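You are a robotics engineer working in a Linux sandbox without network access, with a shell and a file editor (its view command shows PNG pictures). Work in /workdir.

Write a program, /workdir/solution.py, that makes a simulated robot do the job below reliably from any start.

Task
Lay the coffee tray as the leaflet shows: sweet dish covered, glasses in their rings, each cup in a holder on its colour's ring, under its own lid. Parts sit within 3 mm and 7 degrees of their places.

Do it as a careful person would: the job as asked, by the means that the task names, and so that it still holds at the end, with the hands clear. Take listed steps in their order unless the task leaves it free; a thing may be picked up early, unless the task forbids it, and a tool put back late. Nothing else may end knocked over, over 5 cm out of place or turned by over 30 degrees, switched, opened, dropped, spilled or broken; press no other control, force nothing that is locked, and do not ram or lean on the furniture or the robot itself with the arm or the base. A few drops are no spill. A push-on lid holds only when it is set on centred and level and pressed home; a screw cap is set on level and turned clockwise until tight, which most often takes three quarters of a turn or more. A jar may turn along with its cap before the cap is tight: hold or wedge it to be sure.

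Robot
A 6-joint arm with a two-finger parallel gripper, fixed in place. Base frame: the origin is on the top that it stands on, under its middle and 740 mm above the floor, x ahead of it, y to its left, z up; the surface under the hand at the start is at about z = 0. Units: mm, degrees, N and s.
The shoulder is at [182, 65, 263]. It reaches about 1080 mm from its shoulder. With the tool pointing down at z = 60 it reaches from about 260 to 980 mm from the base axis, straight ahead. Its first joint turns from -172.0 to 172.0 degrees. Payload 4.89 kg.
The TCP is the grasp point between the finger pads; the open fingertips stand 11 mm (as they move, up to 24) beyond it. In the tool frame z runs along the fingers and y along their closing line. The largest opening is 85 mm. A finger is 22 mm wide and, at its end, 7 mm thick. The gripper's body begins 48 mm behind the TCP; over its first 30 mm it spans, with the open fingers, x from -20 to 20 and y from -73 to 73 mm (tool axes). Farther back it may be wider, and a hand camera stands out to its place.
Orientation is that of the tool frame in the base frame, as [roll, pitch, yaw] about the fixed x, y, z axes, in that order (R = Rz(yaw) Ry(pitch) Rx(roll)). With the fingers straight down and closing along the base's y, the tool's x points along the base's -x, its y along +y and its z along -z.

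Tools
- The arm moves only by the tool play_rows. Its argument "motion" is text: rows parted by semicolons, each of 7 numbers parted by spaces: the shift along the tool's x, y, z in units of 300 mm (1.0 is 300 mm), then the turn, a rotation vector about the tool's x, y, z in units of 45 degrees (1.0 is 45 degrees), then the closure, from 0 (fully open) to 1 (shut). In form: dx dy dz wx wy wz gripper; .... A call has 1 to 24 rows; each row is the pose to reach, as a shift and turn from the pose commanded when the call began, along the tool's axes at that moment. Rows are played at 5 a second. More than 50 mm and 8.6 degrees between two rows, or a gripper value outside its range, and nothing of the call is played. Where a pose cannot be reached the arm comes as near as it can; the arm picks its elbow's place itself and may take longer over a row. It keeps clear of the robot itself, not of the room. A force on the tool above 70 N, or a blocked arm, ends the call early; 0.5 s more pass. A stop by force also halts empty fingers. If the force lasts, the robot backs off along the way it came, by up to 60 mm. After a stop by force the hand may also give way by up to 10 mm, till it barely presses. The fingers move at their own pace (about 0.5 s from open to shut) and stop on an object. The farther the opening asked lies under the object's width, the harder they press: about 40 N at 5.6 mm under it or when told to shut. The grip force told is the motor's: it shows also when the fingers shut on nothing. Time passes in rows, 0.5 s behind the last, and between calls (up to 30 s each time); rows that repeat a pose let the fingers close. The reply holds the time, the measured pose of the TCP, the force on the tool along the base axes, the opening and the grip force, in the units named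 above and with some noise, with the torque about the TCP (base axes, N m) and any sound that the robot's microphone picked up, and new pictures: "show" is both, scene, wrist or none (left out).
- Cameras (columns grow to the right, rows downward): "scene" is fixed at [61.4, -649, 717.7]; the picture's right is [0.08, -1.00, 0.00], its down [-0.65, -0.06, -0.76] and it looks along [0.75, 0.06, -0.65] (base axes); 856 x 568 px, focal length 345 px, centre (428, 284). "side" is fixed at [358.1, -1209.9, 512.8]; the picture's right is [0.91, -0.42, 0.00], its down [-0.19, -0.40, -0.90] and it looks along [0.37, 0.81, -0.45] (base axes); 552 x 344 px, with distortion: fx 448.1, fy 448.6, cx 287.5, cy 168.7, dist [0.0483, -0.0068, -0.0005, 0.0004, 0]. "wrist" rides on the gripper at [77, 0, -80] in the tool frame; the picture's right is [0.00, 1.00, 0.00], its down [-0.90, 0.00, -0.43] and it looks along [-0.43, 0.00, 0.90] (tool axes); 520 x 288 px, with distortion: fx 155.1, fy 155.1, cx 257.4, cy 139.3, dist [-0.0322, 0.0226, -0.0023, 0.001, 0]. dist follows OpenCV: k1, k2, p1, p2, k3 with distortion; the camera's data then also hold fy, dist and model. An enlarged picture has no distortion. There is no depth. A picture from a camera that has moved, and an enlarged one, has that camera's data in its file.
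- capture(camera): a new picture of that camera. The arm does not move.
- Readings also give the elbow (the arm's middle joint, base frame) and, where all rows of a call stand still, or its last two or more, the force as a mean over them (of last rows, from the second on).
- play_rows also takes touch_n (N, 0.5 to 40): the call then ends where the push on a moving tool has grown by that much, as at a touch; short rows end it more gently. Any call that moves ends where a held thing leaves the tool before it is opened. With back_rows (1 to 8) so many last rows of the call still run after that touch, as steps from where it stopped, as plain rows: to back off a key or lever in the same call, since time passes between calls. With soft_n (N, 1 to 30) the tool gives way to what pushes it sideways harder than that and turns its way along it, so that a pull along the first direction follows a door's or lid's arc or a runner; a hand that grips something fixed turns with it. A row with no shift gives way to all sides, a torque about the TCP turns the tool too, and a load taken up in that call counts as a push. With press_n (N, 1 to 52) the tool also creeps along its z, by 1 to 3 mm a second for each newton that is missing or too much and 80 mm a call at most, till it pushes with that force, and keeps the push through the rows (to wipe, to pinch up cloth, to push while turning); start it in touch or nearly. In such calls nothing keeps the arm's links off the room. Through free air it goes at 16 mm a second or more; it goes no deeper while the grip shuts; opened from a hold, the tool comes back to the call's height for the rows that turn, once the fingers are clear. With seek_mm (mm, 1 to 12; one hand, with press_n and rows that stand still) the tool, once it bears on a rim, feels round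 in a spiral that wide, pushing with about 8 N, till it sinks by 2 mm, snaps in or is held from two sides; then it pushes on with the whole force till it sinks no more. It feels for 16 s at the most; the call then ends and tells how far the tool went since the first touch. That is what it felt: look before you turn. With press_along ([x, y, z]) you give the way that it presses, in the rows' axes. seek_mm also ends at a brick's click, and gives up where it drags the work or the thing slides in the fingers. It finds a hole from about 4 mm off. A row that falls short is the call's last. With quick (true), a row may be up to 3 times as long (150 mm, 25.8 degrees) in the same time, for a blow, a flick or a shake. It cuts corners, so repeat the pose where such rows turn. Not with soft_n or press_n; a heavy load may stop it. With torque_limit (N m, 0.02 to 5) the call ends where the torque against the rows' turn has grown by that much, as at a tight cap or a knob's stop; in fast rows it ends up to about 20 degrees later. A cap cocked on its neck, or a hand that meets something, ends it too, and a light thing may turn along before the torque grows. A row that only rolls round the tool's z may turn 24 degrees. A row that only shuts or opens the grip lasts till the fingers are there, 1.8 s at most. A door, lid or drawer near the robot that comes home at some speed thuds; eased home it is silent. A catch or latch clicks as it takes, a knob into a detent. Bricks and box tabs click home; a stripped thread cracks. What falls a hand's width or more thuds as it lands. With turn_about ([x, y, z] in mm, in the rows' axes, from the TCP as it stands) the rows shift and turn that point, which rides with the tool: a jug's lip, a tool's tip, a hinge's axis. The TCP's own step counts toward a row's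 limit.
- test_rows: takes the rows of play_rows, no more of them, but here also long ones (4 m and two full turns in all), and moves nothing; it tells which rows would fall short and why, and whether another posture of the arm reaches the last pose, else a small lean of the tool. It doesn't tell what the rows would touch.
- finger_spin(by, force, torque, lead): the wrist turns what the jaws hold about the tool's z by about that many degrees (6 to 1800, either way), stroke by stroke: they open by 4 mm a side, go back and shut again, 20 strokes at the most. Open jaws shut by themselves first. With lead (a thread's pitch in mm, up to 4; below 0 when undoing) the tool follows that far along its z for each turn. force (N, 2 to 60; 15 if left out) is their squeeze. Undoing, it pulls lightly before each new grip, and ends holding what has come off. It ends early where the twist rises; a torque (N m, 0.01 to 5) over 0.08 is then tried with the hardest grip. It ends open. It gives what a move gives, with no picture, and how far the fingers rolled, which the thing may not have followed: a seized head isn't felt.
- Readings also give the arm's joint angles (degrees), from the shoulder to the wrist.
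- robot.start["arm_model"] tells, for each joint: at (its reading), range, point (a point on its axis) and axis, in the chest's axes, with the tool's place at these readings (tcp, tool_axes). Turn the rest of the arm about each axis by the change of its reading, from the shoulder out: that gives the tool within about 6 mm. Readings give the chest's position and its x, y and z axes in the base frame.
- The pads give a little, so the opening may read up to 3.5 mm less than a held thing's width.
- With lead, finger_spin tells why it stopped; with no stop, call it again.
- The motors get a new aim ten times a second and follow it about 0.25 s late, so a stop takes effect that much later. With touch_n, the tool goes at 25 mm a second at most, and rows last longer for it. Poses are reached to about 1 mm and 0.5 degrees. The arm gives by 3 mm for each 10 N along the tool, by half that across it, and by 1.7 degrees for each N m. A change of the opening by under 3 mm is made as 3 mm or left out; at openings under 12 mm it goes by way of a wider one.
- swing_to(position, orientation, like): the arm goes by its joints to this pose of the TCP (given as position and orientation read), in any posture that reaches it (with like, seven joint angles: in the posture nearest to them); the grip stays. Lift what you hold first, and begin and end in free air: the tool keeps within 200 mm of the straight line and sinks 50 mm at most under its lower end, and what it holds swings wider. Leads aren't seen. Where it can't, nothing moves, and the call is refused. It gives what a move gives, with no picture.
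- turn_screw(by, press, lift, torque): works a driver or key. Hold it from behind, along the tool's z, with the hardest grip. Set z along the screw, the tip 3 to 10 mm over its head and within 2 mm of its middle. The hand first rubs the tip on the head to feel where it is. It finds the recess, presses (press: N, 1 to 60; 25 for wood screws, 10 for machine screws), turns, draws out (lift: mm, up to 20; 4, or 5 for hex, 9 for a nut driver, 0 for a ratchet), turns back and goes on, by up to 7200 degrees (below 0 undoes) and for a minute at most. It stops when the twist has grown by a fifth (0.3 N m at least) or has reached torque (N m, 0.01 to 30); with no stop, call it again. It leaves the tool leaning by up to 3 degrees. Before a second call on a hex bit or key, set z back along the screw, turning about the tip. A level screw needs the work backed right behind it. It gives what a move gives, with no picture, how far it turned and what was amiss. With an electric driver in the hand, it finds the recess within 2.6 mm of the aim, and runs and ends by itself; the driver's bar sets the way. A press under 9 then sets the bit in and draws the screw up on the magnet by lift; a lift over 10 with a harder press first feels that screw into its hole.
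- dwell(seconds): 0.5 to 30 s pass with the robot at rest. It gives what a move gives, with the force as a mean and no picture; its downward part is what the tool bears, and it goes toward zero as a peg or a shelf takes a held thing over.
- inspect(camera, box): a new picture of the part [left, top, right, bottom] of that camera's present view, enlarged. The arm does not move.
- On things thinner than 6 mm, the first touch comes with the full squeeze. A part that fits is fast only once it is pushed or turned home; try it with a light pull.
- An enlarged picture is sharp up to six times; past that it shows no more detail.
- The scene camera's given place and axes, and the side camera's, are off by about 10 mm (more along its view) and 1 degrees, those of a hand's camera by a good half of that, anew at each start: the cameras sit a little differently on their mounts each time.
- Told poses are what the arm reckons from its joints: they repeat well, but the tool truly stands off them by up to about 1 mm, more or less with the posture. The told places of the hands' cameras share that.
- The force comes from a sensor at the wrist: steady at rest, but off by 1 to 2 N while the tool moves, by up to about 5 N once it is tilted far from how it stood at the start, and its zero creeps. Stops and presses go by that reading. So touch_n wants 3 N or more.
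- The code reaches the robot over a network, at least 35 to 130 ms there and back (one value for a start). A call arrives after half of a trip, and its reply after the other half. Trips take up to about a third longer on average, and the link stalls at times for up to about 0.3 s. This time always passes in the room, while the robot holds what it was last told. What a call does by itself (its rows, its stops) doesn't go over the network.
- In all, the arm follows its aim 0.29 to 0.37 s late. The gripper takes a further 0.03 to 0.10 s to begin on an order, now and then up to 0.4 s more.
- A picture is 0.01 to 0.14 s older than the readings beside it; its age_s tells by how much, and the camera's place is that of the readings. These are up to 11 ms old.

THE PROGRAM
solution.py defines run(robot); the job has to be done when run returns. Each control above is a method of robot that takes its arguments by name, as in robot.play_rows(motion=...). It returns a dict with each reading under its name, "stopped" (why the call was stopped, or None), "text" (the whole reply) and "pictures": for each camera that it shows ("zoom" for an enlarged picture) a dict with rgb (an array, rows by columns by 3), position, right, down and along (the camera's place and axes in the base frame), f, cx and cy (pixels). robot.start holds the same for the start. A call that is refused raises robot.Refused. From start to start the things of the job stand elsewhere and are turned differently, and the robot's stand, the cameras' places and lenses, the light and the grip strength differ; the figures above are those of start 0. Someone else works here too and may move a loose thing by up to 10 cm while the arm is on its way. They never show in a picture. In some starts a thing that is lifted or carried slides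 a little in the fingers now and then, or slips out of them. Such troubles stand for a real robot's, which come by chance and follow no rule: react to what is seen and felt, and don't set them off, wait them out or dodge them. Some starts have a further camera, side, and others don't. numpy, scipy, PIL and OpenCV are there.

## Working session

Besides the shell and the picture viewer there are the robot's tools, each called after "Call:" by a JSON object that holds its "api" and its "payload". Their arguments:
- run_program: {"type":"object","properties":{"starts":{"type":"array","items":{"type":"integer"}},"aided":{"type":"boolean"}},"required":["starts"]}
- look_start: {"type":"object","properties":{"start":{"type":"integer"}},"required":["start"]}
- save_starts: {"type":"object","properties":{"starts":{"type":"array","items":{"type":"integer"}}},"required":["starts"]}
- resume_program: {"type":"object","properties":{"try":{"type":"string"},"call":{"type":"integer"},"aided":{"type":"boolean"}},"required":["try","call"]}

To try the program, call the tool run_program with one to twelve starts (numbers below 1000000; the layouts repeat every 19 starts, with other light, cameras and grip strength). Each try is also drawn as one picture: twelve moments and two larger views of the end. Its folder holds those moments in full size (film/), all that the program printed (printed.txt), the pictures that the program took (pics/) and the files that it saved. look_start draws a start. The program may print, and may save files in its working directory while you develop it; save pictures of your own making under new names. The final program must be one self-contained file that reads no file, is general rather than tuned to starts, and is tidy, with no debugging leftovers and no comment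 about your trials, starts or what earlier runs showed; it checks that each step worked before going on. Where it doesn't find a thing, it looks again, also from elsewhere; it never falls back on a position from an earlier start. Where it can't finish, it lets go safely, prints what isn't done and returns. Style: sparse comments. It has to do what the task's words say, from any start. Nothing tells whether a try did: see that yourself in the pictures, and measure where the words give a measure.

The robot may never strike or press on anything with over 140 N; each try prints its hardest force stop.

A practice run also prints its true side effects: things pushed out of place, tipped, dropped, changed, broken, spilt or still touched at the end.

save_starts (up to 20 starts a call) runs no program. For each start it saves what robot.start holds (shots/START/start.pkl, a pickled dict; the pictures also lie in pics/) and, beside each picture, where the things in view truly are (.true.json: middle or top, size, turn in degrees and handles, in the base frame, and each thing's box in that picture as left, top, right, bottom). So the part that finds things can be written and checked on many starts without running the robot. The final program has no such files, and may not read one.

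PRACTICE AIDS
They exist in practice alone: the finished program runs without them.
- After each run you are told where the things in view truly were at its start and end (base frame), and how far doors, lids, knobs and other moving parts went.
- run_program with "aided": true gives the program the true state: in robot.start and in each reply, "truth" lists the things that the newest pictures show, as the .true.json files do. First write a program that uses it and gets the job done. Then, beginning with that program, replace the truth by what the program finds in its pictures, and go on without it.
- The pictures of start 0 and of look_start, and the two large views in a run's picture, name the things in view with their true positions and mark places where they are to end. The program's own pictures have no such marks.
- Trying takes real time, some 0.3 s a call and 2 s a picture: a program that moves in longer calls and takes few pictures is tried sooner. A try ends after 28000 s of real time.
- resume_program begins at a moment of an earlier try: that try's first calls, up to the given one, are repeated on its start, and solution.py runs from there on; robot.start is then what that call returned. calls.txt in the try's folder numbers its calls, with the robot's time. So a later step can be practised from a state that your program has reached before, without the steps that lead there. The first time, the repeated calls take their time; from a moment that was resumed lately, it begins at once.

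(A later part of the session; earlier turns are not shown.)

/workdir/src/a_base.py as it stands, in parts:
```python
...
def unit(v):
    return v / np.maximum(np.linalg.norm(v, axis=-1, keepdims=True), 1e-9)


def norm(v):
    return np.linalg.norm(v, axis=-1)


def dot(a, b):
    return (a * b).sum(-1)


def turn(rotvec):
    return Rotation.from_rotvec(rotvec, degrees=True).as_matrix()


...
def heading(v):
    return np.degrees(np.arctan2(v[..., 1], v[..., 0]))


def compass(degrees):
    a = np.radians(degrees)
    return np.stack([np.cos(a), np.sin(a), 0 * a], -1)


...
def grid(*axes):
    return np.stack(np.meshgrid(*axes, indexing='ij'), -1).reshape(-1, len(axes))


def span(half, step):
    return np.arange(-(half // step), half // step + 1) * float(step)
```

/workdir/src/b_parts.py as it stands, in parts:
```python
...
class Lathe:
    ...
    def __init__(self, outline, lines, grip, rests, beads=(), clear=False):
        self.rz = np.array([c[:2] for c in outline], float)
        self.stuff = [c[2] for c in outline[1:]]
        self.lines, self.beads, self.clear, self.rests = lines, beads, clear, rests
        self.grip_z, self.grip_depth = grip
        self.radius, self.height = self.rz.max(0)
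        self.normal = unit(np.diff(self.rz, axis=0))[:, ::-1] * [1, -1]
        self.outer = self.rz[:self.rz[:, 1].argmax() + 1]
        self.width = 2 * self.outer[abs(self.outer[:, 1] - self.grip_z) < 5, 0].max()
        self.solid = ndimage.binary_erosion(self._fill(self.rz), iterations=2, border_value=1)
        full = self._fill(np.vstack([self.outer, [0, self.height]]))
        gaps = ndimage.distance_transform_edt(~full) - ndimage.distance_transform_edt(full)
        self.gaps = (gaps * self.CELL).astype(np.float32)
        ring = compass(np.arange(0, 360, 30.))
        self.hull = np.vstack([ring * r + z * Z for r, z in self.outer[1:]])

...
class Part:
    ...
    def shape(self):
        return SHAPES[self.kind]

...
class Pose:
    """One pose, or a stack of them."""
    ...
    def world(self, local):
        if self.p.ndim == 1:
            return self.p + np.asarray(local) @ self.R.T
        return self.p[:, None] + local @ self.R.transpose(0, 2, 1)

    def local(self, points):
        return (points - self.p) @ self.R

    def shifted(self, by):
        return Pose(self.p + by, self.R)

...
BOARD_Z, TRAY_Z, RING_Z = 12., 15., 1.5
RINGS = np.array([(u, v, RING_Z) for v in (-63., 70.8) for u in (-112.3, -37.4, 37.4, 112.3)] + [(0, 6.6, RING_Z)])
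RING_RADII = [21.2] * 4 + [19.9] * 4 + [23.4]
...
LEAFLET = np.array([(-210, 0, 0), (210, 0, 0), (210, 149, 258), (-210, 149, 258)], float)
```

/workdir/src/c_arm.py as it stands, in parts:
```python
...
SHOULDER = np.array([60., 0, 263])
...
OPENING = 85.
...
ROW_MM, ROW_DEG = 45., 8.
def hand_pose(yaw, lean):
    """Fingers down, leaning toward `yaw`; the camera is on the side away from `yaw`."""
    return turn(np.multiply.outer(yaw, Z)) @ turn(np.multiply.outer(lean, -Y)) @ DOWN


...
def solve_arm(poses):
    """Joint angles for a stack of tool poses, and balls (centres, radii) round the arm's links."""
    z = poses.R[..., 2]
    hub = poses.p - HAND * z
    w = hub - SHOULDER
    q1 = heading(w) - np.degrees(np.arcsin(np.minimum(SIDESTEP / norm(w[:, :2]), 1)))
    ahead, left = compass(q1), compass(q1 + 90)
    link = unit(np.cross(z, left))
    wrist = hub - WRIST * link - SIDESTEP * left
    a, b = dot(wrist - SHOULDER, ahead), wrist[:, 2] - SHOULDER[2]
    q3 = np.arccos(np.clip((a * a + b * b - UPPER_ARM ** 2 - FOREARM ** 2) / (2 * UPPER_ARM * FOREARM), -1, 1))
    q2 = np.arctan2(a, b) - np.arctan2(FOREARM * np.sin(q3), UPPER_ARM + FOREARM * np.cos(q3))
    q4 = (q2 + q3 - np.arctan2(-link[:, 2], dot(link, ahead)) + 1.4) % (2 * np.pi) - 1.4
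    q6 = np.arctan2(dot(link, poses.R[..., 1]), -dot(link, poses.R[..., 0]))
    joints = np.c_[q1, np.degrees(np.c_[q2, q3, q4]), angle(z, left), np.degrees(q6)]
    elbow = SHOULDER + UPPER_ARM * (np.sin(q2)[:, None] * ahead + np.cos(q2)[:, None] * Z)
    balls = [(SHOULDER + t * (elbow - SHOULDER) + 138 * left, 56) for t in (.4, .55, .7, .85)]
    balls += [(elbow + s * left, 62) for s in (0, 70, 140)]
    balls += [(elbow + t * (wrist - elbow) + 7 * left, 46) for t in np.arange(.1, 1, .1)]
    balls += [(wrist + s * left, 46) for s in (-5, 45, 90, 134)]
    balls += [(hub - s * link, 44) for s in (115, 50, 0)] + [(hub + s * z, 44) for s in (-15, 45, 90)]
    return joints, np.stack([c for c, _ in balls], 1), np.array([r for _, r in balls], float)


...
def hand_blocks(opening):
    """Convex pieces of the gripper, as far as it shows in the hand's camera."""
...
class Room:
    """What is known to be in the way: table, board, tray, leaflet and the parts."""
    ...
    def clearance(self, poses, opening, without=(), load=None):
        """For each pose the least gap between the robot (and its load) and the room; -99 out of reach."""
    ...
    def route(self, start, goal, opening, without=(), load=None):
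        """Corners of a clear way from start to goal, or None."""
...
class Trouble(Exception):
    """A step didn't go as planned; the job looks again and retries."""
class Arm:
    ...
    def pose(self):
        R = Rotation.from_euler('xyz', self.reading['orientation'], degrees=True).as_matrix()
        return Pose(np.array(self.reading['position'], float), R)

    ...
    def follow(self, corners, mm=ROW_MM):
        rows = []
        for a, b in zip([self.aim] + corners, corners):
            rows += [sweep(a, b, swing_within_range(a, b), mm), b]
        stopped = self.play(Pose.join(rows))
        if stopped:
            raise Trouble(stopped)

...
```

```bash
cd /workdir; sed -i 's/self.grip_z) < 5, 0/self.grip_z) < 6, 0/' src/b_parts.py; python3 /tmp/a.py
cat > src/d_see.py <<'E'
from c_arm import *  # DEV


# ---------------------------------------------------------------- pictures

def edge_field(log_image, soft=.08):
    """Per pixel a vector at twice the edge's normal angle, of length up to 1 by its contrast."""
    smooth = cv2.GaussianBlur(log_image, (0, 0), .8)
    gx, gy = cv2.Sobel(smooth, cv2.CV_32F, 1, 0) / 8, cv2.Sobel(smooth, cv2.CV_32F, 0, 1) / 8
    field = np.dstack([dot(gx, gx) - dot(gy, gy), 2 * dot(gx, gy)])
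    strength = np.sqrt(norm(field)) + 1e-6
    return field / (strength * (strength + soft))[..., None]


def edge_code(tangent):
    x, y = np.moveaxis(unit(tangent), -1, 0)
    return np.stack([y * y - x * x, -2 * x * y], -1)


def sample(image, pixels):
    flat = np.ascontiguousarray(pixels, np.float32).reshape(-1, pixels.shape[-2], 2)
    out = np.concatenate([cv2.remap(image, flat[k:k + 30000], None, cv2.INTER_LINEAR)
                          for k in range(0, len(flat), 30000)])
    return out.reshape(pixels.shape[:-1] + image.shape[2:])


class View:
    """A picture without distortion. `mount` corrects its camera's told place: shift and turn in its axes."""

    def __init__(self, picture, mount=np.zeros(6), hand=None, opening=OPENING):
        self.rgb = picture['rgb']
        self.log = np.log(self.rgb.astype(np.float32) + 20)
        self.told = Pose(np.array(picture['position'], float),
                         np.array([picture['right'], picture['down'], picture['along']], float).T)
        self.f, self.centre = picture['f'], np.array([picture['cx'], picture['cy']]) - .5
        self.hand, self.opening = hand, opening
        self.set_mount(mount)

    def set_mount(self, mount):
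        self.camera = Pose(self.told.world(mount[:3]), self.told.R @ turn(mount[3:]))
        self.eye = self.camera.p
        self._free, self._edges = None, {}

    def pixels(self, points):
        d = self.camera.local(points)
        return d[..., :2] / np.maximum(d[..., 2:], 5) * self.f + self.centre

    def scale(self, point):
        return self.f / max(self.camera.local(point)[2], 20)

    @property
    def free(self):
        """1 where the gripper doesn't block the view."""
        if self._free is None:
            self._free = np.ones(self.rgb.shape[:2], np.float32)
            for block in hand_blocks(self.opening) if self.hand else ():
                corners = np.clip(self.pixels(self.hand.world(block)), -3e4, 3e4).astype(np.int32)
                cv2.fillConvexPoly(self._free, cv2.convexHull(corners), 0)
        return self._free

    def shows(self, points):
        return sample(self.free, self.pixels(points)) > .9

    def edges(self, blur=0.):
        level = int(round(2 * np.log2(blur))) if blur > .6 else None
        if level not in self._edges:
            self._edges[level] = edge_field(self.log) * self.free[..., None] if level is None \
                else cv2.GaussianBlur(self.edges(), (0, 0), 2 ** (level / 2))
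        return self._edges[level]

    def on_plane(self, points):
        """The edge field of the picture as laid onto a level grid of points, and what it shows of them."""
        pixels = self.pixels(points)
        step = norm(points[0, 1] - points[0, 0]) * self.scale(points.mean((0, 1)))
        image = cv2.GaussianBlur(self.log, (0, 0), step / 2.5) if step > 1.5 else self.log
        shown = cv2.erode((sample(self.free, pixels) > .99).astype(np.float32), np.ones((5, 5), np.uint8))
        return edge_field(sample(image, pixels)) * shown[..., None], shown


def plane(frame, half, step, z):
    u, v = np.meshgrid(span(half[0], step), span(half[1], step))
    points = frame.world(np.dstack([u, v, 0 * u]))
    points[..., 2] = z
    return points


def circle_votes(field, shown, radius, width):
    """For each pixel how well a circle round it lies on edges, and how much of that circle shows."""
    reach = int(radius + 3 * width)
    x, y = np.meshgrid(span(reach, 1), span(reach, 1))
    band = np.exp(-.5 * ((np.hypot(x, y) - radius) / width) ** 2)
    band = (band / band.sum()).astype(np.float32)
    code = edge_code(np.dstack([-y, x])).astype(np.float32)
    votes = sum(cv2.filter2D(field[..., k], -1, band * code[..., k], borderType=cv2.BORDER_CONSTANT) for k in (0, 1))
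    return votes, cv2.filter2D(shown, -1, band, borderType=cv2.BORDER_CONSTANT)


def climb(score, spread, rounds=9, tries=160):
    """The offsets that score best, by drawing ever closer round the best draws. `score(offsets, closeness)`."""
    rng = np.random.default_rng(1)
    spread = np.array(spread, float)
    mean, sigma = np.zeros(len(spread)), spread.copy()
    for _ in range(rounds):
        draws = rng.normal(size=(tries // 2, len(spread))) * sigma
        draws = mean + np.vstack([draws, -draws])
        best = draws[np.argsort(-score(draws, sigma))[:tries // 8]]
        mean, sigma = best.mean(0), .35 * sigma + .65 * best.std(0)
    return mean


# ---------------------------------------------------------------- tray, board and leaflet

def search_tray(views, centre, half):
    """The best place for the pattern of rings within `half` of `centre`, and its score."""
    step = 2.
    points = plane(Pose.level(centre, 0), (half, half), step, TRAY_Z + RING_Z)
    votes, seen = np.sum([circle_votes(*view.on_plane(points), 21 / step, 1.) for view in views], 0)
    votes = ndimage.maximum_filter(np.minimum(votes / np.maximum(seen, 1), .35), 3)
    padded = np.pad(votes, 80)
    best = (-1, None)
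    for yaw, size in product(range(0, 360, 3), (.96, 1., 1.04)):
        shifts = np.round(RINGS @ turn(yaw * Z).T * size / step).astype(int) + 80
        total = sum(padded[j:j + votes.shape[0], i:i + votes.shape[1]] for i, j, _ in shifts) / len(RINGS)
        if total.max() > best[0]:
            best = (total.max(), Pose.level(points.reshape(-1, 3)[total.argmax()] - RING_Z * Z, yaw))
    return best


def ring_centre(view, centre, radius, painted):
    """Where the ring that is expected round `centre` lies, by its ridge; None if that isn't clear."""
    spokes, along = compass(np.arange(0, 360, 4.)), np.linspace(-5, 5, 31)
    design = np.c_[spokes[:, :2], np.ones(len(spokes))]
    for _ in range(5):
        pixels = view.pixels(centre + spokes[:, None] * (radius + along)[:, None])
        if sample(view.free, pixels).min() < .9:
            return None
        cuts = sample(view.log, pixels)
        inner, outer = cuts[:, :3].mean(1, keepdims=True), cuts[:, -3:].mean(1, keepdims=True)
        cuts = cuts - inner - (outer - inner) * (.5 + along / 10)[:, None]
        ridge = norm(cuts - .8 * painted * cuts.mean(2, keepdims=True))
        ridge = np.maximum(ridge - .3 * ridge.max(1, keepdims=True), 1e-9)
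        offsets, weights = ridge @ along / ridge.sum(1), np.ones(len(spokes))
        for _ in range(4):
            fit = np.linalg.lstsq(design * weights[:, None], offsets * weights, rcond=None)[0]
            misses = offsets - design @ fit
            weights = 1 / np.hypot(1, misses / .4)
        centre = centre + [fit[0], fit[1], 0]
    return centre if np.median(abs(misses)) < .42 and abs(fit[2]) < 1.2 else None


def align_tray(view, tray, spread):
    """The tray's frame, moved so that its rings lie on edges of this view."""
    spokes = compass(np.arange(0, 360, 15.))
    points = np.vstack([c + r * spokes for c, r in zip(RINGS, RING_RADII)])
    pixels = view.pixels(tray.world(points))
    code = edge_code(view.pixels(tray.world(points + .1 * np.tile(np.cross(Z, spokes), (len(RINGS), 1)))) - pixels)

    def moved(q):
        return Pose(tray.p + q[..., :3], turn(q[..., 3:] * Z) @ tray.R)

    def score(q, sigma):
        edges = view.edges(np.clip(sigma[0] * .5, 1.2, 3) * view.scale(tray.p))
        return dot(sample(edges, view.pixels(moved(q).world(points))), code).sum(1)

    return moved(climb(score, spread, tries=800))


def sight_rings(view, tray, among=range(len(RINGS))):
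    """(view, ring number, pixel) for each ring that is clearly seen."""
    found = [(k, ring_centre(view, tray.world(RINGS[k]), RING_RADII[k], k < 4)) for k in among]
    return [(view, k, view.pixels(c)) for k, c in found if c is not None]


def adjust(sightings, tray, mount):
    """The tray's frame and the hand camera's mount that fit the sighted rings, and the typical miss in mm."""
    views = list({id(view): view for view, _, _ in sightings}.values())

    def misses(q):
        for view in views:
            view.set_mount(q[4:])
        rings = Pose.level(q[:3], q[3]).world(RINGS)
        seen = [(view.pixels(rings[k]) - pixel) / view.scale(rings[k]) * (1 if k < 4 else .6)
                for view, k, pixel in sightings]
        return np.concatenate(seen + [[.4 * (q[2] - TRAY_Z)], .3 * q[4:] / [7, 7, 12, .8, .8, .8]])

    q = least_squares(misses, np.r_[tray.p, heading(tray.R[:, 0]), mount], loss='soft_l1', f_scale=.4).x
    return Pose.level(q[:3], q[3]), q[4:], np.median(abs(misses(q)[:-7]))


def line_support(views, starts, ends, blur, count=24):
    """How well sets of straight lines (..., lines, 3) lie on edges, as a mean over the views."""
    along = np.linspace(.02, .98, count)[:, None]
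    total = 0
    for view in views:
        points = starts[..., None, :] + (ends - starts)[..., None, :] * along
        pixels = view.pixels(points)
        code = edge_code(view.pixels(points + .001 * (ends - starts)[..., None, :]) - pixels)
        total = total + dot(sample(view.edges(blur), pixels), code).mean((-1, -2))
    return total / len(views)


def search_leaflet(views, tray):
    """The leaflet's frame, from its outline in several views, and its score."""
    def frames(q):
        return Pose(tray.world(q * [1, 1, 0]) * [1, 1, 0], turn(q[:, 2:] * Z) @ tray.R)

    def score(q, blur):
        corners = frames(q).world(LEAFLET)
        return line_support(views, corners, np.roll(corners, 1, 1), blur, 14)

    coarse = grid(span(330, 14), np.arange(120, 420, 10.), span(36, 4))
    rough = np.concatenate([score(q, 3.) for q in np.array_split(coarse, 12)])
    fine = np.array([q + climb(lambda d, sigma: score(q + d, sigma[0] / 4), (9, 7, 2.5))
                     for q in coarse[np.argsort(-rough)[:12]]])
    scores = score(fine, 0)
    return scores.max(), frames(fine)[scores.argmax()]


def search_board(views, tray):
    """The frame and half sizes of the board that the tray stands on, each edge sought outward from the tray."""
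    reaches = []
    for outward, beside, near, far, length in ((X, Y, 300, 560, 120), (-X, Y, 300, 560, 120),
                                               (Y, X, 122, 230, 400), (-Y, X, 122, 205, 400)):
        offsets = np.arange(near, far, 1.)
        middles = offsets[:, None, None] * outward + (BOARD_Z - tray.p[2]) * Z
        support = line_support(views, tray.world(middles - length * beside), tray.world(middles + length * beside), 0, 80)
        reaches.append(offsets[np.argmax(support > .6 * support.max())] + .5)
    reaches = np.reshape(reaches, (2, 2))
    return Pose(tray.world([*(reaches @ [.5, -.5]), 0]), tray.R), reaches.mean(1)
E
cat > /tmp/a.py <<'E'
import sys; sys.path[:0]=['/workdir/src']
from d_see import *
import pickle,json,time
np.set_printoptions(suppress=True,precision=1,linewidth=200)
for s in range(19):
    d=pickle.load(open(f'/workdir/shots/{s}/start.pkl','rb'));tr=json.load(open(f'/workdir/shots/{s}/pics/000_scene.true.json'))['things'][0]
    t=time.time();sc,T=search_tray([View(d['pictures']['scene'])],(450,-150,0),700)
    print(s,round(sc,3),T.p-tr['centre'],heading(T.R[:,0]).round(),round(time.time()-t,1))
E
python3 /tmp/a.py
```

```text
[[ -31.51233079   41.55239467  115.88775464  204.64435149  111.82943249
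  -160.83983471]] [[119. 118. 166. 213. 255. 255. 255. 235. 199. 162. 126.  90.  67.  62.
   56.  51.  48.  38.  29.  20.   8.  69. 116. 111. 131. 146.]] [-0.17547054]
11.014202253363628 24.23635208501674 {'dish': np.float64(58.4), 'cover': np.float64(14.6), 'glass': np.float64(40.6), 'holder': np.float64(54.8), 'cup': np.float64(50.4), 'lid': np.float64(13.8)}
0 0.346 [ 7. 34. -4.] 45.0 0.7
1 0.35 [ 4. -1. -4.] 45.0 0.6
2 0.35 [29.  6. -4.] 45.0 0.6
3 0.35 [  3. -19.  -4.] 42.0 0.6
4 0.35 [ -2. -14.  -4.] 42.0 0.6
5 0.312 [-4.  3. -4.] -135.0 0.5
6 0.35 [-23. -21.  -4.] 42.0 0.5
7 0.35 [12.  1. -4.] 42.0 0.5
8 0.35 [ 15. -17.  -4.] 42.0 0.6
9 0.35 [-13. -12.  -4.] 87.0 0.6
10 0.35 [-19.   5.  -4.] 42.0 0.6
11 0.35 [10. -3. -4.] 42.0 0.6
12 0.35 [11. 11. -4.] 42.0 0.5
13 0.35 [-4. -9. -4.] 42.0 0.5
14 0.35 [16.  2. -4.] 42.0 0.5
15 0.35 [-7.  4. -4.] 42.0 0.6
16 0.35 [ 19. -12.  -4.] 42.0 0.6
17 0.35 [-2. -4. -4.] 42.0 0.5
18 0.35 [-35. -25.  -4.] 45.0 0.6
```

```bash
cd /workdir; python3 - <<'E'
import re
p='src/c_arm.py';s=open(p).read()
s=s.replace("(elbow + s * left, 62) for s in (0, 70, 140)","(elbow + s * left, 64) for s in (0, 85, 165)")
s=s.replace("(wrist + s * left, 46) for s in (-5, 45, 90, 134)","(wrist + s * left, 48) for s in (-22, 30, 82, 134)")
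s=s.replace("[(hub - s * link, 44) for s in (115, 50, 0)] + [(hub + s * z, 44) for s in (-15, 45, 90)]","[(hub - s * link, 50) for s in (130, 60, 0)] + [(hub + s * z, 47) for s in (-28, 40, 88)]")
open(p,'w').write(s)
p='src/d_see.py';s=open(p).read()
s=s.replace("np.maximum(seen, 1), .35)","np.maximum(seen, 1), .6)")
s=s.replace('''def line_support(''','''def ring_paints(views, tray):
    """For each of the eight outer rings its colour against the tray's floor, as logarithms."""
    spokes = compass(np.arange(0, 360, 6.))
    paints = []
    for centre, radius in zip(RINGS[:8], RING_RADII):
        ring, floor = (tray.world(centre + r * spokes) for r in (radius, radius - 7))
        steps = [(sample(v.log, v.pixels(ring)) - sample(v.log, v.pixels(floor)))[v.shows(ring)] for v in views]
        steps = np.vstack(steps + [np.zeros(3)])
        paints.append(np.median(steps - steps.mean(1, keepdims=True), 0))
    return np.array(paints)


def line_support(''')
open(p,'w').write(s)
E
cat > src/f_job.py <<'E'
from d_see import *  # DEV


# ---------------------------------------------------------------- the job

OVERHEAD = 400.


class Eyes:
    """Takes the hand's camera where it is wanted, and pictures from there."""

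    def __init__(self, robot, arm, room):
        self.robot, self.arm, self.room = robot, arm, room
        self.lens = robot.start['pictures']['wrist']
        self.size = np.array(self.lens['rgb'].shape[1::-1])
        told = View(self.lens).told
        self.told = Pose(arm.pose.local(told.p), arm.pose.R.T @ told.R)
        self.mount = np.zeros(6)

    def picture(self, box=None):
        box = [0, 0, *self.size] if box is None else box
        reply = self.robot.inspect(camera='wrist', box=[int(v) for v in box])
        return View(reply['pictures']['zoom'], self.mount, self.arm.pose, self.arm.width)

    def close_up(self, point, half):
        """An enlarged picture of what lies within `half` mm of the point."""
        d = Pose(self.told.world(self.mount[:3]), self.told.R).local(self.arm.pose.local(point))
        depth = max(d[2], 40)
        centre = d[:2] / depth * self.lens['f'] + [self.lens['cx'], self.lens['cy']]
        centre = np.clip(centre, 25, self.size - 25)
        reach = max(half * norm(d) / depth * self.lens['f'] / depth, 24)
        return self.picture([*np.maximum(centre - reach, 0), *np.minimum(centre + reach, self.size)])

    def tiles(self):
        """The part of the view that the gripper leaves free, in four enlarged pictures."""
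        w, h = self.size
        return [self.picture([x * w, y * h, (x + .39) * w, (y + .39) * h]) for x in (.13, .48) for y in (0, .33)]

    def travel(self, goal, without=(), load=None, mm=ROW_MM):
        corners = self.room.route(self.arm.aim, goal, self.arm.opening, without, load)
        if corners is None:
            return False
        self.arm.follow(corners[1:], mm)
        return True

    def stand_at(self, eye, yaw, lean):
        """Brings the camera to `eye`, or as near to that as the arm can."""
        options = grid(span(60, 20), span(30, 10), np.arange(0, 241, 30.), [0, 50, 120])
        options = options[np.argsort(abs(options) @ [.5, 1.5, 1, 1], kind='stable')]
        R = hand_pose(yaw + options[:, 0], lean + options[:, 1])
        inward = unit((SHOULDER - eye) * [1, 1, 0])
        poses = Pose(eye + options[:, 2:3] * inward + options[:, 3:] * Z - R @ self.told.p, R)
        clear = np.flatnonzero((self.room.clearance(poses, self.arm.opening) > 15) & (poses.p[:, 2] > 135))
        return any(self.travel(poses[k]) for k in clear[:4])

    def rise(self):
        if self.arm.aim.p[2] < OVERHEAD:
            self.arm.follow([self.arm.aim.shifted((OVERHEAD - self.arm.aim.p[2]) * Z)])

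    def tray_guesses(self):
        """Rough places of the tray: by the fixed camera, then by the hand's from all round."""
        def scene():
            return View(self.robot.capture(camera='scene')['pictures']['scene'])

        yield search_tray([scene()], SHOULDER, 1100)
        for yaw in (-30, 30, -90, 90):
            if self.stand_at(SHOULDER * X + 450 * compass(yaw) + (OVERHEAD + 80) * Z, yaw, 0):
                yield search_tray([self.picture()], self.arm.pose.p, 600)
                yield search_tray([scene()], SHOULDER, 1100)

    def find_tray(self):
        self.rise()
        for score, guess in self.tray_guesses():
            yaw = heading(guess.p)
            if score < .22 or not self.stand_at(guess.p * [1, 1, 0] + (OVERHEAD + 80) * Z, yaw, -10):
                continue
            view = self.close_up(guess.p, 190)
            score, tray = search_tray([view], guess.p, 240)
            if score > .25:
                both = [align_tray(view, Pose(tray.p, turn(flip * Z) @ tray.R), (5, 5, 12, 1.5)) for flip in (0, 180)]
                paints = [norm(ring_paints([view], a)) for a in both]
                return both[np.argmax([p[:4].sum() - p[4:].sum() for p in paints])], view
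        raise Trouble('the tray was not found')

    def set_up(self):
        """Finds the tray, the camera's true place on the hand, the leaflet and the board."""
        room = self.room
        tray, view = self.find_tray()
        sightings = sight_rings(view, tray)
        tray, self.mount, _ = adjust(sightings, tray, self.mount)
        away = heading(-tray.R[:, 1])
        overviews = []
        for u, v, swing in ((-130, 210, -15), (130, 130, 15)):
            if self.stand_at(tray.world([u, v, OVERHEAD + 110]), away + swing, -22):
                overviews.append(self.picture())
        room.leaflet = search_leaflet(overviews, tray)[1]
        room.tray = tray
        for swing, lean, height in ((0, -15, 250), (80, -22, 230), (-80, -22, 230), (-80, 10, 220), (0, 0, 190)):
            back = height * np.tan(np.radians(lean + 14)) * compass(away + swing)
            if self.stand_at(tray.world([0, -30, height]) - back, away + swing, lean):
                view = self.close_up(tray.p, 115)
                sightings += sight_rings(view, align_tray(view, tray, (4, 4, 5, .5)))
                tray, self.mount, miss = adjust(sightings, tray, self.mount)
                print('cal', len(sightings), tray.p, heading(tray.R[:, 0]), self.mount, miss)  # DEV
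        for view in overviews:
            view.set_mount(self.mount)
        score, room.leaflet = search_leaflet(overviews, tray)
        print('leaflet', score, tray.local(room.leaflet.p), heading(room.leaflet.R[:, 0]))  # DEV
        room.tray = tray
        return overviews, sightings

    def survey(self):
        tray = self.room.tray
        away = heading(-tray.R[:, 1])
        views = []
        for side in (-1, 1):
            stations = [(180, -60, 280, 0, 0), (330, -70, 290, 90, -10), (400, 170, 290, 0, -10), (300, 130, 290, 90, -10)]
            for u, v, height, swing, lean in stations:
                if self.stand_at(tray.world([side * u, v, height]), away + side * swing, lean):
                    views += self.tiles()
        return views
E
cat > dev/rec.py <<'E'
import pickle,time,numpy as np,cv2
class Rec:
    def __init__(s,robot):
        s.robot=robot; s.start=robot.start; s.Refused=robot.Refused; s.n=0; s.truth=robot.start.get('truth')
    def __getattr__(s,name):
        f=getattr(s.robot,name)
        def call(**k):
            r=f(**k); s.n+=1; s.truth=r.get('truth',s.truth); return r
        return call
def pack(v):
    return dict(png=cv2.imencode('.png',v.rgb)[1],position=v.told.p,right=v.told.R[:,0],down=v.told.R[:,1],along=v.told.R[:,2],f=v.f,cx=v.centre[0]+.5,cy=v.centre[1]+.5,hand=(v.hand.p,v.hand.R) if v.hand else None,opening=v.opening)
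def unpack(d,mount):
    from d_see import View,Pose
    return View(dict(d,rgb=cv2.imdecode(d['png'],1)),mount,Pose(*d['hand']) if d['hand'] else None,d['opening'])
E
cat > solution.py <<'E'
import sys; sys.path[:0]=['/workdir/src','/workdir/dev']
from f_job import *
from rec import *
np.set_printoptions(suppress=True,precision=2,linewidth=200)
def run(robot):
    t=time.time()
    robot=Rec(robot); arm=Arm(robot); room=Room(); eyes=Eyes(robot,arm,room)
    ov,si=eyes.set_up()
    views=eyes.survey()
    room.board,room.board_half=search_board(views,room.tray)
    print('board',room.tray.local(room.board.p),room.board_half,len(views),'real',time.time()-t)
    f=lambda a:(a.p,a.R)
    pickle.dump(dict(ov=[pack(v) for v in ov],cal=[pack(v) for v in {id(v):v for v,_,_ in si}.values()],views=[pack(v) for v in views],mount=eyes.mount,tray=f(room.tray),leaflet=f(room.leaflet),truth=robot.truth,truth0=robot.start.get('truth')),open('survey.pkl','wb'))
E
```

```text
(no output)
```

Call:
{"api": "run_program", "payload": {"starts": [1,9], "aided": true}}

```text
start 1: the program ran to its end; ended at 60 s after 58 calls; force stops 0; side effects: none; picture: runs/005_start1/film.png
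truly, at the start (base frame, mm): coffee tray middle [548.0, -279.0, 19.0], turned 45.0 degrees; cup holder middle [226.0, -340.0, 23.0], turned 101.0 degrees; blue porcelain cup middle [672.0, 39.0, 36.0], turned 159.0 degrees; blue cup lid middle [512.0, -570.0, 34.0], turned -102.0 degrees; small water glass middle [334.0, -485.0, 45.0], turned -49.0 degrees; cup holder middle [843.0, -144.0, 35.0], turned 60.0 degrees; red porcelain cup middle [389.0, -429.0, 36.0], turned 45.0 degrees; red cup lid middle [818.0, -252.0, 34.0], turned 140.0 degrees; small water glass middle [186.0, -367.0, 18.0], turned 32.0 degrees; cup holder middle [283.0, -528.0, 35.0], turned -40.0 degrees; green porcelain cup middle [813.0, 44.0, 36.0], turned -41.0 degrees; green cup lid middle [402.0, -663.0, 34.0], turned 179.0 degrees; small water glass middle [642.0, -75.0, 45.0], turned -96.0 degrees; cup holder middle [697.0, -120.0, 35.0], turned 45.0 degrees; yellow porcelain cup middle [392.0, -553.0, 36.0], turned 45.0 degrees; yellow cup lid middle [730.0, -21.0, 34.0], turned -18.0 degrees
truly, at the end (base frame, mm): coffee tray middle [548.0, -279.0, 19.0], turned 45.0 degrees; cup holder middle [226.0, -340.0, 23.0], turned 101.0 degrees; blue porcelain cup middle [672.0, 39.0, 36.0], turned 159.0 degrees; blue cup lid middle [512.0, -570.0, 34.0], turned -102.0 degrees; small water glass middle [334.0, -485.0, 45.0], turned -49.0 degrees; cup holder middle [843.0, -144.0, 35.0], turned 60.0 degrees; red porcelain cup middle [389.0, -429.0, 36.0], turned 45.0 degrees; red cup lid middle [818.0, -252.0, 34.0], turned 140.0 degrees; small water glass middle [186.0, -367.0, 18.0], turned 32.0 degrees; cup holder middle [283.0, -528.0, 35.0], turned -40.0 degrees; green porcelain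 cup middle [813.0, 44.0, 36.0], turned -41.0 degrees; green cup lid middle [402.0, -663.0, 34.0], turned 179.0 degrees; small water glass middle [642.0, -75.0, 45.0], turned -96.0 degrees; cup holder middle [697.0, -120.0, 35.0], turned 45.0 degrees; yellow porcelain cup middle [392.0, -553.0, 36.0], turned 45.0 degrees; yellow cup lid middle [730.0, -21.0, 34.0], turned -18.0 degrees
cal 16 [ 545.83 -275.17   15.03] 45.07033764719777 [-4.33 -6.66 10.07  0.42  0.91  0.18] 0.1905828272430886
cal 20 [ 549.39 -280.11   15.07] 45.09545817936857 [-3.07 -0.2  11.47  0.56  0.45  0.  ] 0.18423995202498378
cal 24 [ 549.44 -280.13   14.97] 44.93105395670571 [-3.1  -0.24 11.5   0.55  0.4   0.18] 0.21143655197745548
cal 29 [ 549.27 -280.46   15.06] 45.53006730261742 [-3.33 -0.16 11.65  0.58  0.55 -0.39] 0.21351610028298892
cal 33 [ 549.59 -280.18   15.34] 44.72460237627173 [-3.15 -0.34 11.5   0.52  0.35  0.39] 0.21560127456423675
leaflet 0.5383618807045532 [  3.01 151.94 -15.34] 46.0294826298734
board [  0.5 -24.    0. ] [428.  161.5] 32 real 50.713433504104614

start 9: the program ran to its end; ended at 62 s after 58 calls; force stops 0; side effects: none; picture: runs/005_start9/film.png
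truly, at the start (base frame, mm): coffee tray middle [635.0, -310.0, 19.0], turned 90.0 degrees; cup holder middle [538.0, -528.0, 35.0], turned 90.0 degrees; blue porcelain cup middle [504.0, -18.0, 36.0], turned 142.0 degrees; blue cup lid middle [627.0, -722.0, 34.0], turned -173.0 degrees; small water glass middle [620.0, -630.0, 45.0], turned 154.0 degrees; cup holder middle [676.0, -14.0, 35.0], turned -108.0 degrees; red porcelain cup middle [607.0, -510.0, 36.0], turned -175.0 degrees; red cup lid middle [808.0, -297.0, 34.0], turned 128.0 degrees; small water glass middle [538.0, -700.0, 45.0], turned 90.0 degrees; cup holder middle [709.0, -609.0, 35.0], turned 57.0 degrees; green porcelain cup middle [548.0, 58.0, 36.0], turned 93.0 degrees; green cup lid middle [718.0, -700.0, 34.0], turned 90.0 degrees; small water glass middle [538.0, -92.0, 45.0], turned 90.0 degrees; cup holder middle [628.0, -92.0, 35.0], turned 90.0 degrees; yellow porcelain cup middle [816.0, -562.0, 36.0], turned -93.0 degrees; yellow cup lid middle [802.0, -11.0, 34.0], turned 85.0 degrees
truly, at the end (base frame, mm): coffee tray middle [635.0, -310.0, 19.0], turned 90.0 degrees; cup holder middle [538.0, -528.0, 35.0], turned 90.0 degrees; blue porcelain cup middle [504.0, -18.0, 36.0], turned 142.0 degrees; blue cup lid middle [627.0, -722.0, 34.0], turned -173.0 degrees; small water glass middle [620.0, -630.0, 45.0], turned 154.0 degrees; cup holder middle [676.0, -14.0, 35.0], turned -108.0 degrees; red porcelain cup middle [607.0, -510.0, 36.0], turned -175.0 degrees; red cup lid middle [808.0, -297.0, 34.0], turned 128.0 degrees; small water glass middle [538.0, -700.0, 45.0], turned 90.0 degrees; cup holder middle [709.0, -609.0, 35.0], turned 57.0 degrees; green porcelain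 cup middle [548.0, 58.0, 36.0], turned 93.0 degrees; green cup lid middle [718.0, -700.0, 34.0], turned 90.0 degrees; small water glass middle [538.0, -92.0, 45.0], turned 90.0 degrees; cup holder middle [628.0, -92.0, 35.0], turned 90.0 degrees; yellow porcelain cup middle [816.0, -562.0, 36.0], turned -93.0 degrees; yellow cup lid middle [802.0, -11.0, 34.0], turned 85.0 degrees
cal 18 [ 638.72 -307.07   15.01] 89.99810770319912 [4.89 2.44 6.44 1.02 0.48 0.04] 0.13396193148651198
cal 23 [ 636.71 -310.65   14.94] 89.81329175755339 [ 1.76 -1.53  5.3   0.54  0.33  0.17] 0.17194123311613357
cal 28 [ 636.77 -310.56   14.99] 89.75661124918652 [ 1.69 -1.36  5.19  0.55  0.34  0.23] 0.17173553349655707
cal 33 [ 636.74 -310.52   16.01] 89.56889146747841 [ 1.63 -1.4   4.28  0.53  0.3   0.41] 0.14963438306681495
cal 38 [ 636.7  -310.67   15.78] 89.85086227183191 [ 1.55 -1.52  4.75  0.53  0.36  0.15] 0.2013057355319418
leaflet 0.3659420962999671 [  3.99 199.27 -15.78] 86.92770845312107
board [  0.5 -23.5   0. ] [429. 163.] 32 real 51.11947846412659
```

```bash
cd /workdir; ls; ls src dev runs; wc -l src/*.py; cat solution.py; cat src/a_base.py src/b_parts.py
```

```text
dev
pics
runs
shots
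solution.py
src
start0
dev:
__pycache__
cam.py
ex.py
kin.py
mont.py
rec.py

runs:
002_start3
003_start12
004_start12
005_start1
005_start9

src:
__pycache__
a_base.py
b_parts.py
c_arm.py
d_see.py
f_job.py
   62 src/a_base.py
  197 src/b_parts.py
  253 src/c_arm.py
  241 src/d_see.py
  121 src/f_job.py
  874 total
import sys; sys.path[:0]=['/workdir/src','/workdir/dev']
from f_job import *
from rec import *
np.set_printoptions(suppress=True,precision=2,linewidth=200)
def run(robot):
    t=time.time()
    robot=Rec(robot); arm=Arm(robot); room=Room(); eyes=Eyes(robot,arm,room)
    ov,si=eyes.set_up()
    views=eyes.survey()
    room.board,room.board_half=search_board(views,room.tray)
    print('board',room.tray.local(room.board.p),room.board_half,len(views),'real',time.time()-t)
    f=lambda a:(a.p,a.R)
    pickle.dump(dict(ov=[pack(v) for v in ov],cal=[pack(v) for v in {id(v):v for v,_,_ in si}.values()],views=[pack(v) for v in views],mount=eyes.mount,tray=f(room.tray),leaflet=f(room.leaflet),truth=robot.truth,truth0=robot.start.get('truth')),open('survey.pkl','wb'))
"""Lays the coffee tray in the leaflet's order: dish, cover, glasses, holders, cups, lids."""
from dataclasses import dataclass, replace
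from itertools import product

import cv2
import numpy as np
from scipy import ndimage
from scipy.optimize import least_squares
from scipy.spatial.transform import Rotation

X, Y, Z = np.eye(3)


def unit(v):
    return v / np.maximum(np.linalg.norm(v, axis=-1, keepdims=True), 1e-9)


def norm(v):
    return np.linalg.norm(v, axis=-1)


def dot(a, b):
    return (a * b).sum(-1)


def turn(rotvec):
    return Rotation.from_rotvec(rotvec, degrees=True).as_matrix()


def rotvec(R):
    return Rotation.from_matrix(R).as_rotvec(degrees=True)


def angle(a, b):
    return np.degrees(np.arccos(np.clip(dot(a, b), -1, 1)))


def wrap(degrees):
    return (degrees + 180) % 360 - 180


def heading(v):
    return np.degrees(np.arctan2(v[..., 1], v[..., 0]))


def compass(degrees):
    a = np.radians(degrees)
    return np.stack([np.cos(a), np.sin(a), 0 * a], -1)


def upon(axis):
    """The least turn that takes z onto this axis."""
    hinge = np.cross(Z, axis) + 1e-7 * X
    return turn(unit(hinge) * angle(Z, axis)[..., None])


def grid(*axes):
    return np.stack(np.meshgrid(*axes, indexing='ij'), -1).reshape(-1, len(axes))


def span(half, step):
    return np.arange(-(half // step), half // step + 1) * float(step)
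from a_base import *  # DEV


# ---------------------------------------------------------------- the parts

class Lathe:
    """A turned part. Its outline runs from the foot outward, up, and back to the axis.

    Each corner is (radius, height, stuff of the face that ends there); `lines` are the
    corners that show as a line, `beads` further rings. `grip` is the height at which it is
    taken and how far the fingertips may reach past that; `rests` the tilts at which it lies.
    """
    CELL, BELOW = 0.25, 60

    def __init__(self, outline, lines, grip, rests, beads=(), clear=False):
        self.rz = np.array([c[:2] for c in outline], float)
        self.stuff = [c[2] for c in outline[1:]]
        self.lines, self.beads, self.clear, self.rests = lines, beads, clear, rests
        self.grip_z, self.grip_depth = grip
        self.radius, self.height = self.rz.max(0)
        self.normal = unit(np.diff(self.rz, axis=0))[:, ::-1] * [1, -1]
        self.outer = self.rz[:self.rz[:, 1].argmax() + 1]
        self.width = 2 * self.outer[abs(self.outer[:, 1] - self.grip_z) < 6, 0].max()
        self.solid = ndimage.binary_erosion(self._fill(self.rz), iterations=2, border_value=1)
        full = self._fill(np.vstack([self.outer, [0, self.height]]))
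        gaps = ndimage.distance_transform_edt(~full) - ndimage.distance_transform_edt(full)
        self.gaps = (gaps * self.CELL).astype(np.float32)
        ring = compass(np.arange(0, 360, 30.))
        self.hull = np.vstack([ring * r + z * Z for r, z in self.outer[1:]])

    def _fill(self, rz):
        mask = np.zeros((760, 400), np.uint8)
        cv2.fillPoly(mask, [np.round((rz + [0, self.BELOW]) / self.CELL).astype(np.int32)], 1)
        return mask > 0

    def _cell(self, r, z):
        return (np.clip((z + self.BELOW) / self.CELL + .5, 0, 759).astype(int),
                np.minimum(r / self.CELL + .5, 399).astype(int))

    def gap(self, r, z):
        return self.gaps[self._cell(r, z)]

    def hides(self, points, eye, first=1.5, last=70):
        ray = points[:, None] + unit(eye - points)[:, None] * np.arange(first, last, 1.2)[:, None]
        return self.solid[self._cell(norm(ray[..., :2]), ray[..., 2])].any(1)

    def contour(self, eye, step):
        """Points and tangents of the edges that are seen from `eye`, in the part's frame."""
        points, tangents = [], []

        def circle(r):
            return compass(np.linspace(0, 360, max(4, int(6.3 * r / step)), endpoint=False))

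        for k, (r, z) in enumerate(self.rz[1:-1], 1):
            e = circle(r)
            p = e * r + z * Z
            a, b = (dot(e * n[0] + n[1] * Z, eye - p) > 0 for n in self.normal[k - 1:k + 1])
            keep = (a | self.clear) | b if k in self.lines else a != b
            points.append(p[keep])
            tangents.append(np.cross(Z, e)[keep])
        for r, z in self.beads:
            points.append(circle(r) * r + z * Z)
            tangents.append(np.cross(Z, circle(r)))
        for a, b, n in zip(self.rz, self.rz[1:], self.normal):
            count = round(norm(b - a) / step)
            cos = (a[0] - n[1] * (eye[2] - a[1]) / n[0]) / (norm(eye[:2]) + 1e-6) if n[0] > .05 else 2
            if abs(cos) < 1 and count:
                q = a + (b - a) * ((np.arange(count) + .5) / count)[:, None]
                for e in compass(heading(eye) + np.degrees(np.arccos(cos)) * np.array([-1, 1])):
                    points.append(q[:, :1] * e + q[:, 1:] * Z)
                    tangents.append(np.tile(unit((b - a)[0] * e + (b - a)[1] * Z), (count, 1)))
        points, tangents = np.vstack(points), np.vstack(tangents)
        keep = self.clear | ~self.hides(points, eye)
        return points[keep], tangents[keep]

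    def surface(self, eye, stuff):
        """Points on the faces of this stuff that are seen from `eye`."""
        points = [np.zeros((0, 3))]
        for a, b, n, s in zip(self.rz, self.rz[1:], self.normal, self.stuff):
            count = max(1, round(norm(b - a) / 3.5))
            for r, z in a + (b - a) * ((np.arange(count) + .5) / count)[:, None] if s == stuff else ():
                e = compass(np.linspace(0, 360, int(1.8 * r) + 1, endpoint=False))
                p = e * r + z * Z
                points.append(p[dot(e * n[0] + n[1] * Z, unit(eye - p)) > .15])
        points = np.vstack(points)
        return points[~self.hides(points, eye)]


SHAPES = {
    'dish': Lathe([(0, 0, ''), (21.8, 0, ''), (21.8, 2.7, ''), (18.7, 7, 'gold'), (24.2, 11, 'gold'),
                   (29.4, 20.5, 'gold'), (29.2, 34.2, 'gold'), (26.2, 34.2, 'gold'), (26.4, 21, 'gold'),
                   (20, 11, ''), (0, 11, 'white')], lines=(2, 6, 7), grip=(29, 9), rests=()),
    'cover': Lathe([(0, 0, ''), (24.5, 0, ''), (24.5, 5, ''), (29.6, 5.2, ''), (30.7, 6.3, ''), (29.4, 7.3, ''),
                    (22, 16.5, 'gold'), (13, 23.8, 'gold'), (4.3, 27.6, 'gold'), (3.6, 30, ''), (6.8, 33, ''),
                    (7.3, 40.3, 'gold'), (1.2, 47, 'gold'), (0, 47, '')],
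                   lines=(4, 5, 8, 11), grip=(37, 6.5), rests=(23, 122)),
    'glass': Lathe([(0, 0, ''), (17.4, 0, ''), (20.3, 64.8, 'glass'), (19.2, 66.3, ''), (18.1, 65.2, ''),
                    (14.8, 9, 'glass'), (0, 9, 'glass')],
                   lines=(2, 4, 5), grip=(61, 15), rests=(87.5,), beads=[(20.1, 51)], clear=True),
    'holder': Lathe([(0, 0, ''), (18.4, 0, ''), (18.6, 3, ''), (13, 8, 'steel'), (13.3, 9, ''), (19, 13.3, ''),
                     (25.4, 27.5, ''), (27.4, 43.5, ''), (26.2, 45, ''), (24.7, 44.2, ''), (22.5, 28, 'steel'),
                     (15.9, 11.3, 'steel'), (0, 11.3, 'steel')],
                    lines=(2, 7, 9, 11), grip=(42, 13), rests=(77,)),
    'cup': Lathe([(0, 0, ''), (14.8, 0, ''), (21.7, 15.7, 'paint'), (25.2, 46.7, 'paint'), (24.2, 48, ''),
                  (23, 47.2, ''), (19.5, 16, 'white'), (13, 3, 'white'), (0, 3, 'white')],
                 lines=(3, 5), grip=(46, 9), rests=(83.5, 66)),
    'lid': Lathe([(0, 0, ''), (21, 0, ''), (21.2, 5, ''), (26.1, 5.1, ''), (27.1, 6.2, ''), (25.9, 7.2, ''),
                  (20.5, 15.3, 'paint'), (12.5, 21.6, 'paint'), (4.4, 24.6, 'paint'), (3.3, 27.4, ''),
                  (6.4, 29.8, ''), (6.9, 37.3, 'gold'), (1.4, 43.4, 'gold'), (0, 43.4, '')],
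                 lines=(4, 5, 8, 11), grip=(34, 6.5), rests=(25, 124)),
}
COLOURS = ('blue', 'red', 'green', 'yellow')


@dataclass(eq=False)
class Part:
    kind: str
    foot: np.ndarray
    axis: np.ndarray
    colour: str = ''
    match: float = 0.

    @property
    def shape(self):
        return SHAPES[self.kind]

    @property
    def name(self):
        return f'{self.colour} {self.kind}'.strip()

    @property
    def middle(self):
        return self.at(self.shape.height / 2)

    @property
    def tilt(self):
        return angle(self.axis, Z)

    @property
    def hull(self):
        return self.shape.hull @ upon(self.axis).T + self.foot

    def at(self, height):
        return self.foot + height * self.axis

    def gap(self, points):
        z = (points - self.foot) @ self.axis
        return self.shape.gap(norm(points - self.foot - z[..., None] * self.axis), z)

    def carried(self, source, target):
        """This part, moved as a hand that goes from one pose to the other would move it."""
        R = target.R @ source.R.T
        return replace(self, foot=target.p + R @ (self.foot - source.p), axis=R @ self.axis)


@dataclass(eq=False)
class Pose:
    """One pose, or a stack of them."""
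    p: np.ndarray
    R: np.ndarray

    @staticmethod
    def level(p, yaw):
        return Pose(np.array(p, float), turn(yaw * Z))

    @staticmethod
    def join(poses):
        return Pose(np.vstack([a.p for a in poses]), np.vstack([a.R.reshape(-1, 3, 3) for a in poses]))

    def __getitem__(self, k):
        return Pose(self.p[k], self.R[k])

    def __len__(self):
        return len(self.p)

    def world(self, local):
        if self.p.ndim == 1:
            return self.p + np.asarray(local) @ self.R.T
        return self.p[:, None] + local @ self.R.transpose(0, 2, 1)

    def local(self, points):
        return (points - self.p) @ self.R

    def shifted(self, by):
        return Pose(self.p + by, self.R)

    def backed(self, by):
        return self.shifted(-by * self.R[..., 2])


# The tray's frame lies in the middle of its floor, y toward the row of glasses.
BOARD_Z, TRAY_Z, RING_Z = 12., 15., 1.5
RINGS = np.array([(u, v, RING_Z) for v in (-63., 70.8) for u in (-112.3, -37.4, 37.4, 112.3)] + [(0, 6.6, RING_Z)])
RING_RADII = [21.2] * 4 + [19.9] * 4 + [23.4]
TRAY_HALF = np.array([160., 110.])
# The leaflet's frame lies in the middle of its lower edge, y toward its back.
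LEAFLET = np.array([(-210, 0, 0), (210, 0, 0), (210, 149, 258), (-210, 149, 258)], float)
```

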